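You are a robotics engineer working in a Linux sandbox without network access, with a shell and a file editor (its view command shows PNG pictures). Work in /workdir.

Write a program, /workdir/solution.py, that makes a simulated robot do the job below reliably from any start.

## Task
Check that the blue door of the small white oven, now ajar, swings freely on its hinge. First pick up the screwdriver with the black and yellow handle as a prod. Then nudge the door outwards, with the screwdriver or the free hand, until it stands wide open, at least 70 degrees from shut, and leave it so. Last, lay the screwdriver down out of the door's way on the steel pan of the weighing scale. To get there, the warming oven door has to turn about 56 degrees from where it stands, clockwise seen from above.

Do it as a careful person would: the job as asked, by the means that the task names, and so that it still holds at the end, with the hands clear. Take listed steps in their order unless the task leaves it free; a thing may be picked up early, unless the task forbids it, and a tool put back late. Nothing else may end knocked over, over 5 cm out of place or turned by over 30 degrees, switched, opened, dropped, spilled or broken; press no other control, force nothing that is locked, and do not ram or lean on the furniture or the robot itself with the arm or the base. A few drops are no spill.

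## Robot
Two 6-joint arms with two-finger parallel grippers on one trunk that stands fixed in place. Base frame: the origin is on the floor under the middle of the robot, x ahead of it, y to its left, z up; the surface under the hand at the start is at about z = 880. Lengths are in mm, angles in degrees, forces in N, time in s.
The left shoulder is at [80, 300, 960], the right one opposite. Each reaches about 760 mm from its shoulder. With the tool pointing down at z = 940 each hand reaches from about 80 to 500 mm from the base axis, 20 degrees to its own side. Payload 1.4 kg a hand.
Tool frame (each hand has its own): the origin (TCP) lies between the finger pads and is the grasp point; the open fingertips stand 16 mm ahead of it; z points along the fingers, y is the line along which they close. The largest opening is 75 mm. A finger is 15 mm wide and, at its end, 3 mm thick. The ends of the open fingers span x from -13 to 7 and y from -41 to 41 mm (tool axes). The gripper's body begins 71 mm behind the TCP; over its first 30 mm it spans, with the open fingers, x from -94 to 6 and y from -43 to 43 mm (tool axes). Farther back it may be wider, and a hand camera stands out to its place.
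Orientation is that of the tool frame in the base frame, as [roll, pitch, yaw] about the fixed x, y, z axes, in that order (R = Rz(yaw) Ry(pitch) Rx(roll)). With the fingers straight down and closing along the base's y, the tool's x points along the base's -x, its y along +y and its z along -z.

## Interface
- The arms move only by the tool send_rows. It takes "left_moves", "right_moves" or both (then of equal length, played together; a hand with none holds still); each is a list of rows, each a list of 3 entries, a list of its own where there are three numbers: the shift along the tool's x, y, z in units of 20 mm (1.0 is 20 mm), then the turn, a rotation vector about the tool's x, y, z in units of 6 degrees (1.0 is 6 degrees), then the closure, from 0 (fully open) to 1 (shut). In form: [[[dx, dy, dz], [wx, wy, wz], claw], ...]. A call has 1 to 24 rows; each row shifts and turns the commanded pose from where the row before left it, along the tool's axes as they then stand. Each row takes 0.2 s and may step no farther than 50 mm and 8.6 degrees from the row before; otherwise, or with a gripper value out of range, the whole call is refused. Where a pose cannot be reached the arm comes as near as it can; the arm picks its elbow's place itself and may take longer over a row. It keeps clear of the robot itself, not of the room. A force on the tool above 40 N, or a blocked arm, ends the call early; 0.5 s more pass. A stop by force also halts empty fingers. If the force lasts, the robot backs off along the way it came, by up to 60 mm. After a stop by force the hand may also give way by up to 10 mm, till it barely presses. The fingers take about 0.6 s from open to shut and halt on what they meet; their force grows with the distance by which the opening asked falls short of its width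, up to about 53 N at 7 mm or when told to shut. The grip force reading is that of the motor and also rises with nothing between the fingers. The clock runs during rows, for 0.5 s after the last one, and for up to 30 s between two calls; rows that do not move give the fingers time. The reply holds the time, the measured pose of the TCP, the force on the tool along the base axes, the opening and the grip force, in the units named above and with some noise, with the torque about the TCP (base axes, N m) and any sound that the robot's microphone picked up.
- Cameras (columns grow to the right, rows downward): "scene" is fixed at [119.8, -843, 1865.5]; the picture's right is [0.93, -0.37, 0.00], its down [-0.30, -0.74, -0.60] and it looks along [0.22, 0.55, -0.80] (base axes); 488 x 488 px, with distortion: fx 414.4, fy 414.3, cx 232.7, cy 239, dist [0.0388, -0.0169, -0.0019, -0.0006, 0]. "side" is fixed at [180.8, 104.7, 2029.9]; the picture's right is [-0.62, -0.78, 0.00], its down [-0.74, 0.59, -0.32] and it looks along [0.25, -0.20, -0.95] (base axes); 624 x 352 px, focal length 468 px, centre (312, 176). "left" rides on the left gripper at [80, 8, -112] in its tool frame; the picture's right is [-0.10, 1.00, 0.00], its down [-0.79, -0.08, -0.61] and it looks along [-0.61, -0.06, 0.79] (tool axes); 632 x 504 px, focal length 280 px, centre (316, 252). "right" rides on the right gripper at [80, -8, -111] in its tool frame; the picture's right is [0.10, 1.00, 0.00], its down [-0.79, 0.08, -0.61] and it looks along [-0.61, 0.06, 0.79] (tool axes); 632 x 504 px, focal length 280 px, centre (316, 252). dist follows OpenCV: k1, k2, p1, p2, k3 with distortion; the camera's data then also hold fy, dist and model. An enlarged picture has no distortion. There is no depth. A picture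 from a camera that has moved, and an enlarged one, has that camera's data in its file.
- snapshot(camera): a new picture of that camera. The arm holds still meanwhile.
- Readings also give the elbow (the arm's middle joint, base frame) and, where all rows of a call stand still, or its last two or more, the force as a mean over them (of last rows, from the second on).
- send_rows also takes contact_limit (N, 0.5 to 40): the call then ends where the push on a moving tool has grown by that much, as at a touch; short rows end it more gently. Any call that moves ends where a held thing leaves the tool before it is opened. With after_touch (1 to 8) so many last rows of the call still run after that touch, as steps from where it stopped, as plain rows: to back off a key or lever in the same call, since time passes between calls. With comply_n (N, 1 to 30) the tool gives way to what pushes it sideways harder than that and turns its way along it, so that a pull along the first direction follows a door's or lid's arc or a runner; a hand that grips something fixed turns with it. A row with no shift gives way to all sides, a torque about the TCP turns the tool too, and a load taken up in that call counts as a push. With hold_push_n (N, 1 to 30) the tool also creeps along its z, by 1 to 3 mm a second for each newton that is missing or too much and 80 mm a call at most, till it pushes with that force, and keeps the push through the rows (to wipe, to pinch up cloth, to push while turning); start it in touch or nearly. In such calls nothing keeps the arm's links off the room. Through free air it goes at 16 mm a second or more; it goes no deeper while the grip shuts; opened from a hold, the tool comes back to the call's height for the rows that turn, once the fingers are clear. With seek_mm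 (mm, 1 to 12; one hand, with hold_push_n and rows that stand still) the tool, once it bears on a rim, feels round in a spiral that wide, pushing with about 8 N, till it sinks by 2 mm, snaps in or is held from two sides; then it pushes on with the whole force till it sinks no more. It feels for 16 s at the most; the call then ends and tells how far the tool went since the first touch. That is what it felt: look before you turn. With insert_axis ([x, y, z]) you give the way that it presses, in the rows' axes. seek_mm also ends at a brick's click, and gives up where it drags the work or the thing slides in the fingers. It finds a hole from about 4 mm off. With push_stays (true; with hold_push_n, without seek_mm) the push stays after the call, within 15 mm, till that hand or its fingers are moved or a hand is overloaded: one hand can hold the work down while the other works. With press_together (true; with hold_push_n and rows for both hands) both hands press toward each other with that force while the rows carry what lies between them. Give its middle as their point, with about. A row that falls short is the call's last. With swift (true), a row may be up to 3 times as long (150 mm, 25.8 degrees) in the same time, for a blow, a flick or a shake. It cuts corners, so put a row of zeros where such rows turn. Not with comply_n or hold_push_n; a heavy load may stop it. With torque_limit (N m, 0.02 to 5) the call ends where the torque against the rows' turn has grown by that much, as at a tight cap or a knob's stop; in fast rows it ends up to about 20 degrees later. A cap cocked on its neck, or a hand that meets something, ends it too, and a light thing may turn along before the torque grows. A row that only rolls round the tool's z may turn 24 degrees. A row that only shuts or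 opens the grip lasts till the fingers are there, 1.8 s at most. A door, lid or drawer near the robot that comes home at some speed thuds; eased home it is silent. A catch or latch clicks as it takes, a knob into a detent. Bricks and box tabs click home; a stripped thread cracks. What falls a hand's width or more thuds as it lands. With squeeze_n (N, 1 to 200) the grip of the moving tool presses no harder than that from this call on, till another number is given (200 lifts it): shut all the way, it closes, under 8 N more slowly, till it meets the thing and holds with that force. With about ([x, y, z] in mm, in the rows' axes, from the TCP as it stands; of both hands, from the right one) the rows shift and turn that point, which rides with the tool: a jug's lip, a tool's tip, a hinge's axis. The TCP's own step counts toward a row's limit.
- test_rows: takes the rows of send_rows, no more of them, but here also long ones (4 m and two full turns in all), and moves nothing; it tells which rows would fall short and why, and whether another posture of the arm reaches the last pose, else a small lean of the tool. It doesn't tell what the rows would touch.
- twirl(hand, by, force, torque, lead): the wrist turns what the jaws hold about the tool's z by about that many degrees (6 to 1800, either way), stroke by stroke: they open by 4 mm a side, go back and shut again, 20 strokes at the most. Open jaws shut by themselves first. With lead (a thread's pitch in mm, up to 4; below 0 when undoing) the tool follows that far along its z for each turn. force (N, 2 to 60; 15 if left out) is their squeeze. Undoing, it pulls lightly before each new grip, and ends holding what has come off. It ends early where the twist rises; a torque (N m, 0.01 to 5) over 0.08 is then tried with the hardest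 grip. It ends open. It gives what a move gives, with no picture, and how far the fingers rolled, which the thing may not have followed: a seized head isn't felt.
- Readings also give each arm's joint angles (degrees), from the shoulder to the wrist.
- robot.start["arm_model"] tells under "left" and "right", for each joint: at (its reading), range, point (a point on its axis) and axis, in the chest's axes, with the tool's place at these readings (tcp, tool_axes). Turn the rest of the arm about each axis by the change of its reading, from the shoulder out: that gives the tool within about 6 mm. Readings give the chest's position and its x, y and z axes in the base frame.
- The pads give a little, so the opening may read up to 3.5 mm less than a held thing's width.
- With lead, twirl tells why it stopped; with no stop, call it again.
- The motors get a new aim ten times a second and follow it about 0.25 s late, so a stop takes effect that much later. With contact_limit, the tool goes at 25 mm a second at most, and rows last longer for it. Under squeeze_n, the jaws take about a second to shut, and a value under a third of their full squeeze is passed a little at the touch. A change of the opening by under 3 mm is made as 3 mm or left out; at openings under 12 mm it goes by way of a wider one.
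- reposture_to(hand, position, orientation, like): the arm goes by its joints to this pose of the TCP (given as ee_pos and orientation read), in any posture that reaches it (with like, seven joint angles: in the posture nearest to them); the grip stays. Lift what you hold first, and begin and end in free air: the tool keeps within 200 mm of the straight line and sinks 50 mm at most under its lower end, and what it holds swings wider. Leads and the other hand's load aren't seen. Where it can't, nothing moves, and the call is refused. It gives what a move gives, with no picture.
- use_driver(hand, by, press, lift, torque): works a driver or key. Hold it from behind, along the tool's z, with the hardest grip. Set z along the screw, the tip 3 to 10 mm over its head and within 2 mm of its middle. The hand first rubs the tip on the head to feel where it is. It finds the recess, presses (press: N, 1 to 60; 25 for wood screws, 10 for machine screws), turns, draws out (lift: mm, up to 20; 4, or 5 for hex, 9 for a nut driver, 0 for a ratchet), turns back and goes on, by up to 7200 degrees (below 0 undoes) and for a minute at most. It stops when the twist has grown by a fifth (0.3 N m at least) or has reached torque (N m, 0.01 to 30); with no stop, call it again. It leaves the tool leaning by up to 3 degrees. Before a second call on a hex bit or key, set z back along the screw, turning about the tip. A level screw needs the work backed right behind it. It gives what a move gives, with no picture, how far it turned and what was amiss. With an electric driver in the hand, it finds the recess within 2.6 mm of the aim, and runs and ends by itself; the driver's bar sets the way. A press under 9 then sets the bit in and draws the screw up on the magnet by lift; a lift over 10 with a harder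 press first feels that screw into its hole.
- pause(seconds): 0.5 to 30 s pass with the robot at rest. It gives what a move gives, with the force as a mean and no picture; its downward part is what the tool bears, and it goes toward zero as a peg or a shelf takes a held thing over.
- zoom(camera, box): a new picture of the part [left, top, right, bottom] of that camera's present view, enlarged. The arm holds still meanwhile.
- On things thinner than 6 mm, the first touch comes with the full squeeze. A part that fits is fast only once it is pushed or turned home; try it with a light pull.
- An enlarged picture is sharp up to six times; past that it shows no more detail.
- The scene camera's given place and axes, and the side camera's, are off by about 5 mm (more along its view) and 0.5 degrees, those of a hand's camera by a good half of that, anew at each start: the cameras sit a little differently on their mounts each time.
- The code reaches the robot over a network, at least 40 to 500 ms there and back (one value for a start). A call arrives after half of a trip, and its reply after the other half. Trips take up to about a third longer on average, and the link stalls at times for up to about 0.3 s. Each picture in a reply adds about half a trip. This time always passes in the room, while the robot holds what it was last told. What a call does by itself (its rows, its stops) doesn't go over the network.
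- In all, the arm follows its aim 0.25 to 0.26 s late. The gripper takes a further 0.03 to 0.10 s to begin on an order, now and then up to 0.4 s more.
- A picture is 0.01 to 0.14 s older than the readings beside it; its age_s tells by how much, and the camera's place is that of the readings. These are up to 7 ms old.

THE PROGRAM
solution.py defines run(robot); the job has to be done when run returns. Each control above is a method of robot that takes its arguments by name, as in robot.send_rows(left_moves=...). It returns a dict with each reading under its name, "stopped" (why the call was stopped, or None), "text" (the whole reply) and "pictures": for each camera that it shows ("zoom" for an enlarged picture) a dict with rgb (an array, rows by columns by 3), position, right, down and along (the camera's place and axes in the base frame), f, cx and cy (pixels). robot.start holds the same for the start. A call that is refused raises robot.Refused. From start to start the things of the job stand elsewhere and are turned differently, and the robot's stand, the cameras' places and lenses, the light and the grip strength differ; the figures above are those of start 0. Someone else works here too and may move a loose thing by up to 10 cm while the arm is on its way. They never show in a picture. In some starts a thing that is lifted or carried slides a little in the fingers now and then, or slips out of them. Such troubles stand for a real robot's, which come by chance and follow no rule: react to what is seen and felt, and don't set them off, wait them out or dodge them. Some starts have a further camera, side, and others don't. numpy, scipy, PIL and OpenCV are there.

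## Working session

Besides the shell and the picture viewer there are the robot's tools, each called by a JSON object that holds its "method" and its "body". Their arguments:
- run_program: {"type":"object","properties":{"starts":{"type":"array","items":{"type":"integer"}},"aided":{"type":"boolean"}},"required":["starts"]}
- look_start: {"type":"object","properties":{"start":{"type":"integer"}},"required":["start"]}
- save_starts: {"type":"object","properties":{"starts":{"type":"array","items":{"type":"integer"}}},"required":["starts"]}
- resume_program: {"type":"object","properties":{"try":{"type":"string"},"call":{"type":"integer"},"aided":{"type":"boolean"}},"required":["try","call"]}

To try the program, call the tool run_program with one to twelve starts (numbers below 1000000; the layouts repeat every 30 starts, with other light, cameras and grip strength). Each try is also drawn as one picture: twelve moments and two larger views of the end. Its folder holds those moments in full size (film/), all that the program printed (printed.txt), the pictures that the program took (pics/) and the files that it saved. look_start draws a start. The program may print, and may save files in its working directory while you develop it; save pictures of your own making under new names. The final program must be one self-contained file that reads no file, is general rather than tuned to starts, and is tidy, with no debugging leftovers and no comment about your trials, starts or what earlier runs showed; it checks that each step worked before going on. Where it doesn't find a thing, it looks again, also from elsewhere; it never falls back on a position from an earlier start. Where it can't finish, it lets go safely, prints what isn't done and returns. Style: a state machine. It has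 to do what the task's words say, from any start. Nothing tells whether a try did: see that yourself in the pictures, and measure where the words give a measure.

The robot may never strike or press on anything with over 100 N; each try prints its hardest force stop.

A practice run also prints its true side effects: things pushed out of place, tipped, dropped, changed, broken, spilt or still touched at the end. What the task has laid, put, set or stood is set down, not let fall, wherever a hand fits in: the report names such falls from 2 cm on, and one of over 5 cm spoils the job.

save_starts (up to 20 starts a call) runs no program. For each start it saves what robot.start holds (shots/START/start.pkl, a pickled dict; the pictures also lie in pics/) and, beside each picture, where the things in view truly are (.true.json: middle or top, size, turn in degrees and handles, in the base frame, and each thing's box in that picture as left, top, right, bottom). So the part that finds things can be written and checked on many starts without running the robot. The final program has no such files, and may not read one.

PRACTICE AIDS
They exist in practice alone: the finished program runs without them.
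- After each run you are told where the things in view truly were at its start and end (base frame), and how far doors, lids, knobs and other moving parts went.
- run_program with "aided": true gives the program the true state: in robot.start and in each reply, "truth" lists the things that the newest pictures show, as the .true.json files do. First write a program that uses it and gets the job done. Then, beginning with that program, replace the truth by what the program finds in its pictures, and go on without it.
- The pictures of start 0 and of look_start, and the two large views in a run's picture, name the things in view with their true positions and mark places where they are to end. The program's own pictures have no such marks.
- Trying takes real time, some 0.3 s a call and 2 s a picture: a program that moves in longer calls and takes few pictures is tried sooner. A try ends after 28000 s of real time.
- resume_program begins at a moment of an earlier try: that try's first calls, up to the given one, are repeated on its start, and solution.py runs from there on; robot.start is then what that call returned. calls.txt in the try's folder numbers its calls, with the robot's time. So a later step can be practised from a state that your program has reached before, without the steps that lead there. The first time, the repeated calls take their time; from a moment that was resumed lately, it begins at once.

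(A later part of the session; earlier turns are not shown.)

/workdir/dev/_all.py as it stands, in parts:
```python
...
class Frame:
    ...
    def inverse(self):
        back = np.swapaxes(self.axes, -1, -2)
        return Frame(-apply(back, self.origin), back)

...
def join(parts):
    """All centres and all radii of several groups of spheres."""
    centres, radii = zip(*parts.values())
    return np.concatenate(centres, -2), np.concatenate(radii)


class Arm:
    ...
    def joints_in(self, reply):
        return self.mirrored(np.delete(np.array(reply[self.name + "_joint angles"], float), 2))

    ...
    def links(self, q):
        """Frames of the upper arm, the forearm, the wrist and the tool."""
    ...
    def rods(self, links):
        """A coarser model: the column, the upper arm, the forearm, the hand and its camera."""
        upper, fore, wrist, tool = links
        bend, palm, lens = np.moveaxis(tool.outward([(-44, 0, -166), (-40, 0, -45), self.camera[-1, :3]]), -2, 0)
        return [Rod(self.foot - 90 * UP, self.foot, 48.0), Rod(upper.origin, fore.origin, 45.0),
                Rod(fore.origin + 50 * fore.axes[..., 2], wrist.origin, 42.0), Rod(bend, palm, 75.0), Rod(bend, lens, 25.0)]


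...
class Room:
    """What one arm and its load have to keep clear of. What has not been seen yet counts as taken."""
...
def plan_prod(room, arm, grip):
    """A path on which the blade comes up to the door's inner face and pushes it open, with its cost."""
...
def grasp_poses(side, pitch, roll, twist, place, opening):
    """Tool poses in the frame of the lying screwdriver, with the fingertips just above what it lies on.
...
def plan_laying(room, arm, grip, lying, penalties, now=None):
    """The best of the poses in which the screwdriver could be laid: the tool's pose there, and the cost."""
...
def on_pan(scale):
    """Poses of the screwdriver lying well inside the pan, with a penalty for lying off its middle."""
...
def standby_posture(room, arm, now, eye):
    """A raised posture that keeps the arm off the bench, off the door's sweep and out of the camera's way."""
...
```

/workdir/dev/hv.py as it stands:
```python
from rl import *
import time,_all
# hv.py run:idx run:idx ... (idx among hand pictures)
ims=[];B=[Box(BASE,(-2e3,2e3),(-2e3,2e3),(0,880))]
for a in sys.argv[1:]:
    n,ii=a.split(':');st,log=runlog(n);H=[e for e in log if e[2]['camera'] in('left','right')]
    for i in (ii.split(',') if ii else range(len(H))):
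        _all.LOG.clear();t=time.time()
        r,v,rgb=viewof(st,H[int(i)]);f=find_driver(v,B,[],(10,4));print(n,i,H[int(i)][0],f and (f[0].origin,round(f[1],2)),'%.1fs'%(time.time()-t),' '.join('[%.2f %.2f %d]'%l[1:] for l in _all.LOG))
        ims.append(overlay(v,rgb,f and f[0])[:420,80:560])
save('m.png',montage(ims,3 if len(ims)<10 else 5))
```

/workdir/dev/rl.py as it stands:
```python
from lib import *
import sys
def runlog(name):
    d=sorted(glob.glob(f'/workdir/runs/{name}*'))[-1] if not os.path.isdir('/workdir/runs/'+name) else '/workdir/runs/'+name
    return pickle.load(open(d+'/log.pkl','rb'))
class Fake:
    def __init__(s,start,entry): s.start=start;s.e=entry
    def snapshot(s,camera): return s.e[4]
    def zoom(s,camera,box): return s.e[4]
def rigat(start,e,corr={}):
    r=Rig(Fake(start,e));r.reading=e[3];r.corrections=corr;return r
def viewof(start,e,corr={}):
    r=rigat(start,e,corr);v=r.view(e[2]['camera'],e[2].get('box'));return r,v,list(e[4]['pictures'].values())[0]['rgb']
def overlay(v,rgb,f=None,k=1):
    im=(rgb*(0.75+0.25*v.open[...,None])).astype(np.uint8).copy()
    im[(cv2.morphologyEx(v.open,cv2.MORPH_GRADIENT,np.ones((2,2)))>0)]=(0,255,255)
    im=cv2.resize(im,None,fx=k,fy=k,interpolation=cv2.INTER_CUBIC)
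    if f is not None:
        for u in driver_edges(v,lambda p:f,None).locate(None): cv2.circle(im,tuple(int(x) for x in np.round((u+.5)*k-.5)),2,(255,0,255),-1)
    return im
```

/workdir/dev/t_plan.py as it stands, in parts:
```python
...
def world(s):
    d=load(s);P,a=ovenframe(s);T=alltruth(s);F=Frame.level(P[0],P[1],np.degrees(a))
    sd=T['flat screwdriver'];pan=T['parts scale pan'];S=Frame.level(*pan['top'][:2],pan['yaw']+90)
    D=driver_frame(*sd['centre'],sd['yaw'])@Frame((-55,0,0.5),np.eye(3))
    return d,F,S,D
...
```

{"method": "resume_program", "body": {"try": "009_start0", "call": 14}}

```text
start 0: the program ran to its end; ended at 30 s after 11 calls; force stops 0; side effects: flat screwdriver was let fall 3 cm into its place; picture: runs/010_start0/film.png
truly, at the start (base frame, mm): flat screwdriver middle [469.0, -418.0, 895.0], turned -112.0 degrees; warming oven door middle [718.0, -176.0, 1037.0], turned to 30.0 degrees (shut 0.0, open 100.0); parts scale pan top [262.0, -616.0, 930.0], turned 135.0 degrees; scale power key middle [93.0, -531.0, 914.0], slid to -0.0 (shut 0.0, open 2.0); parts scale middle [238.0, -591.0, 905.0], turned 135.0 degrees; scale tare key middle [57.0, -567.0, 914.0], slid to -0.0 (shut 0.0, open 2.0); skirted relay middle [35.0, -714.0, 903.0], turned 135.0 degrees; skirted relay middle [-14.0, -764.0, 903.0], turned 135.0 degrees; relay tester middle [95.0, -873.0, 911.0], turned 135.0 degrees; red reject bin middle [443.0, -824.0, 942.0], turned 135.0 degrees; warming oven dial middle [587.0, -396.0, 985.0], turned to 0.0 degrees (shut 0.0, open 135.0); middle checking bench drawer middle [83.0, -861.0, 757.0], slid to 0.0 (shut 0.0, open 465.0); left checking bench drawer middle [558.0, -386.0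, 757.0], slid to 0.0 (shut 0.0, open 465.0)
truly, at the end (base frame, mm): flat screwdriver middle [471.0, -410.0, 895.0], turned -111.0 degrees; warming oven door middle [718.0, -176.0, 1037.0], turned to 30.0 degrees (shut 0.0, open 100.0); parts scale pan top [262.0, -616.0, 930.0], turned 135.0 degrees; warming oven dial middle [587.0, -396.0, 985.0], turned to 0.0 degrees (shut 0.0, open 135.0); left checking bench drawer middle [558.0, -386.0, 757.0], slid to 0.0 (shut 0.0, open 465.0); parts scale middle [238.0, -591.0, 905.0], turned 135.0 degrees; scale power key middle [93.0, -531.0, 914.0], slid to -0.0 (shut 0.0, open 2.0)
truly, parts that move: warming oven door turns from 0 (shut) to 100 (open) degrees: 30 at the start, 30 to 30 on the way, 30 at the end; scale power key slides from 0 (shut) to 2 (open) mm: -0 at the start, -0 to -0 on the way, -0 at the end; scale tare key slides from 0 (shut) to 2 (open) mm: -0 at the start, -0 to -0 on the way, -0 at the end; warming oven dial turns from 0 (shut) to 135 (open) degrees: 0 at the start, 0 to 0 on the way, 0 at the end; middle checking bench drawer slides from 0 (shut) to 465 (open) mm: 0 at the start, 0 to 0 on the way, 0 at the end; left checking bench drawer slides from 0 (shut) to 465 (open) mm: 0 at the start, 0 to 0 on the way, 0 at the end
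start t 22.2 [488.5, -363.1, 897.5] w 33.0 52.6 None
lift t 23.8 [490.7, -363.6, 902.8] w 33.0 53.0 None
lift t 25.3 [491.6, -362.8, 915.7] w 33.0 53.8 None
lift t 26.8 [490.0, -362.3, 933.9] w 33.0 53.0 None
lift t 28.2 [492.0, -362.9, 954.2] w 0.0 37.7 stopped in row 3 (right hand): the held thing left the tool; the commanded pose is now the measured one
lift t 29.7 [491.3, -362.7, 969.3] w 0.0 37.3 None
```

```bash
cd /workdir && python3 - <<'E'
import cv2,glob,numpy as np
f=sorted(glob.glob('runs/010_start0/pics/*right.png'))
cv2.imwrite('view/m.png',np.hstack([cv2.imread(x)[:380,190:440] for x in f[-6:]]))
E
```

```text
(no output)
```

View /workdir/view/m.png

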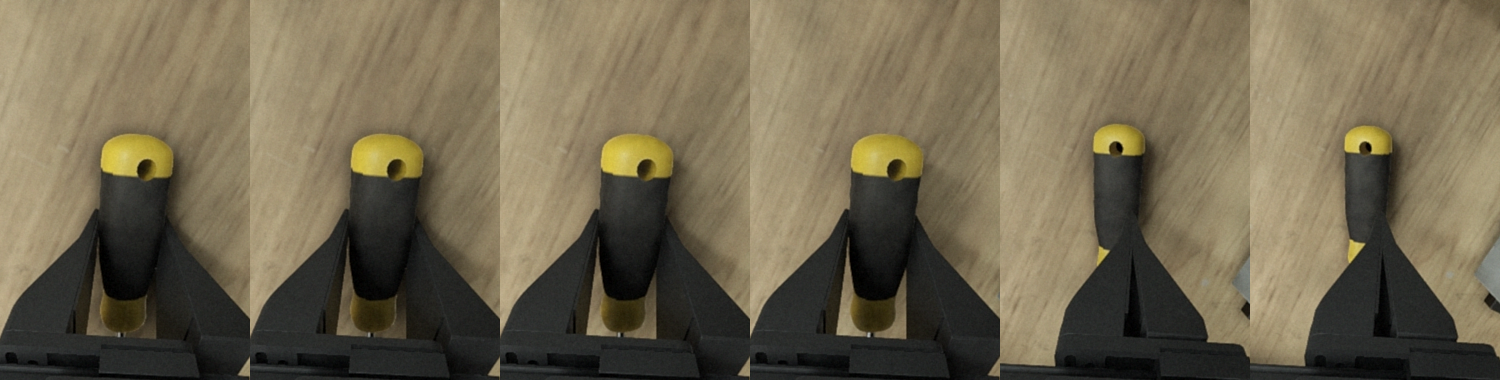

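```bash
cd /workdir/dev && cat > t_prod.py <<'E'
from t_plan2 import *
for s in [int(x) for x in sys.argv[1:]]:
    d,F,S,D=world(s);R=Arm('right',d);L=Arm('left',d);eye=np.array(d['pictures']['scene']['position'])
    for A,O in((R,L),(L,R)):
        q=standby_posture(Room(F,30.,S,[]),O,O.joints_in(d),eye);room=Room(F,30.,S,O.rods(O.links(q)))
        for side in (0,180):
            out=[]
            for pitch in range(-40,41,20):
                g,b=grasp_poses(*np.array([[side,pitch,0,0,-5.]]).T,60.)
                grip=Grip(32.,g[0].inverse());p,c=plan_prod(room,A,grip)
                out.append('%3d:%5.1f/%4.1f'%(pitch,c,plan_laying(room,A,grip,*on_pan(S))[1]))
            print(s,A.name[0],'A' if side==0 else 'B',' '.join(out))
E
python3 t_prod.py 5 21 16 24 0
```

```text
5 r A -40:  inf/ inf -20:  inf/ inf   0: 30.0/ inf  20:  5.1/ inf  40:  4.6/ inf
5 r B -40:  inf/ inf -20: 15.2/ inf   0:  3.6/ inf  20:  3.3/ inf  40:  1.7/ inf
5 l A -40:  inf/ inf -20:  2.4/ inf   0:  4.0/ inf  20:  1.8/ inf  40:  4.6/ inf
5 l B -40:  inf/ inf -20:  3.0/ inf   0:  4.5/ inf  20:  2.5/ inf  40:  7.7/ inf
21 r A -40:  inf/14.0 -20: 17.9/ 0.4   0:  2.2/ inf  20:  3.8/ 0.1  40:  5.7/ 0.1
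21 r B -40:  inf/ 0.1 -20: 11.2/ 0.1   0:  5.6/ inf  20:  5.1/ 0.3  40:  5.1/ 3.7
21 l A -40:  inf/ inf -20: 41.0/ inf   0: 11.5/ inf  20: 13.3/ inf  40: 35.3/ inf
21 l B -40:  inf/ inf -20: 12.1/ inf   0: 22.1/ inf  20: 47.9/ inf  40: 78.0/ inf
16 r A -40:  inf/14.0 -20:  4.3/ inf   0:  1.4/ inf  20:  5.4/ 0.4  40:  4.8/ 0.1
16 r B -40:  inf/ 0.1 -20:  2.2/ inf   0:  5.6/ inf  20:  5.2/ 1.1  40:  4.6/ 6.8
16 l A -40:  inf/ inf -20: 34.3/ inf   0: 15.3/ inf  20: 20.2/ inf  40: 33.4/ inf
16 l B -40:  inf/ inf -20: 16.6/ inf   0: 30.9/ inf  20: 28.9/ inf  40: 76.4/ inf
24 r A -40:  inf/14.0 -20:  2.4/ 0.5   0:  4.5/ inf  20:  5.1/ 0.1  40:  5.0/ 0.1
24 r B -40:  inf/ 0.1 -20:  2.0/ 0.1   0:  5.3/ inf  20:  5.3/ 0.3  40:  4.5/ 5.4
24 l A -40:  inf/ inf -20: 47.4/ inf   0: 76.9/ inf  20: 40.2/ inf  40:  inf/ inf
24 l B -40:  inf/ inf -20: 26.0/ inf   0: 34.0/ inf  20: 43.4/ inf  40:  inf/ inf
0 r A -40:  inf/14.0 -20:  2.4/ 0.3   0:  4.8/ 2.3  20:  5.2/ 0.1  40:  3.4/ 0.1
0 r B -40:  inf/ 0.1 -20:  2.1/ 0.1   0:  5.6/ 1.0  20:  4.6/ 0.2  40:  5.2/ 5.4
0 l A -40:  inf/ inf -20: 39.4/ inf   0: 34.1/ inf  20: 29.8/ inf  40: 40.8/ inf
0 l B -40:  inf/ inf -20:  inf/ inf   0: 46.0/ inf  20: 36.3/ inf  40:  inf/ inf
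```

```bash
cd /workdir/dev && python3 hv.py 009_start5:0,1,2,3,4 009_start16:0,1,2,4 009_start0:0,1,2
```

```text
009_start5 0 10 (array([621.2, 143.6, 906.2]), np.float64(1.34)) 0.1s [0.99 0.71 85] [0.53 0.46 37] [0.34 0.14 71] [0.99 0.71 85]
009_start5 1 13 (array([621.2, 139.7, 904.7]), np.float64(1.41)) 0.1s [1.07 0.68 69] [0.42 0.38 32] [0.41 0.20 69] [0.38 0.17 86]
009_start5 2 15 (array([636.5, 159.9, 895.4]), np.float64(0.97)) 0.1s [0.72 0.49 72] [0.30 0.41 32] [0.11 0.23 75] [0.10 0.10 88]
009_start5 3 23 (array([620.7, 140.7, 906.7]), np.float64(1.16)) 0.1s [0.85 0.62 58] [0.16 0.30 64]
009_start5 4 25 None 0.1s [0.71 0.50 40] [0.36 0.29 51] [0.15 0.09 74] [0.35 0.43 49]
009_start16 0 6 (array([ 572.9, -371.7,  895.2]), np.float64(1.42)) 0.1s [1.07 0.71 63] [0.42 0.32 28]
009_start16 1 9 None 0.0s 
009_start16 2 24 None 0.1s [0.27 0.28 36] [0.36 0.64 14]
009_start16 4 44 None 0.1s [0.37 0.28 43] [0.53 0.67 21]
009_start0 0 6 (array([ 495.1, -368. ,  890.1]), np.float64(1.39)) 0.1s [1.04 0.69 111] [1.04 0.70 111] [0.40 0.32 94] [0.42 0.31 94]
009_start0 1 9 (array([ 493.2, -368.2,  890.3]), np.float64(1.3)) 0.1s [0.92 0.70 120] [0.95 0.70 113] [0.42 0.39 96] [0.43 0.32 92]
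009_start0 2 12 (array([ 492.4, -369.6,  891.1]), np.float64(1.16)) 0.1s [0.79 0.73 104] [0.84 0.62 98] [0.40 0.32 92] [0.04 0.21 58]
```

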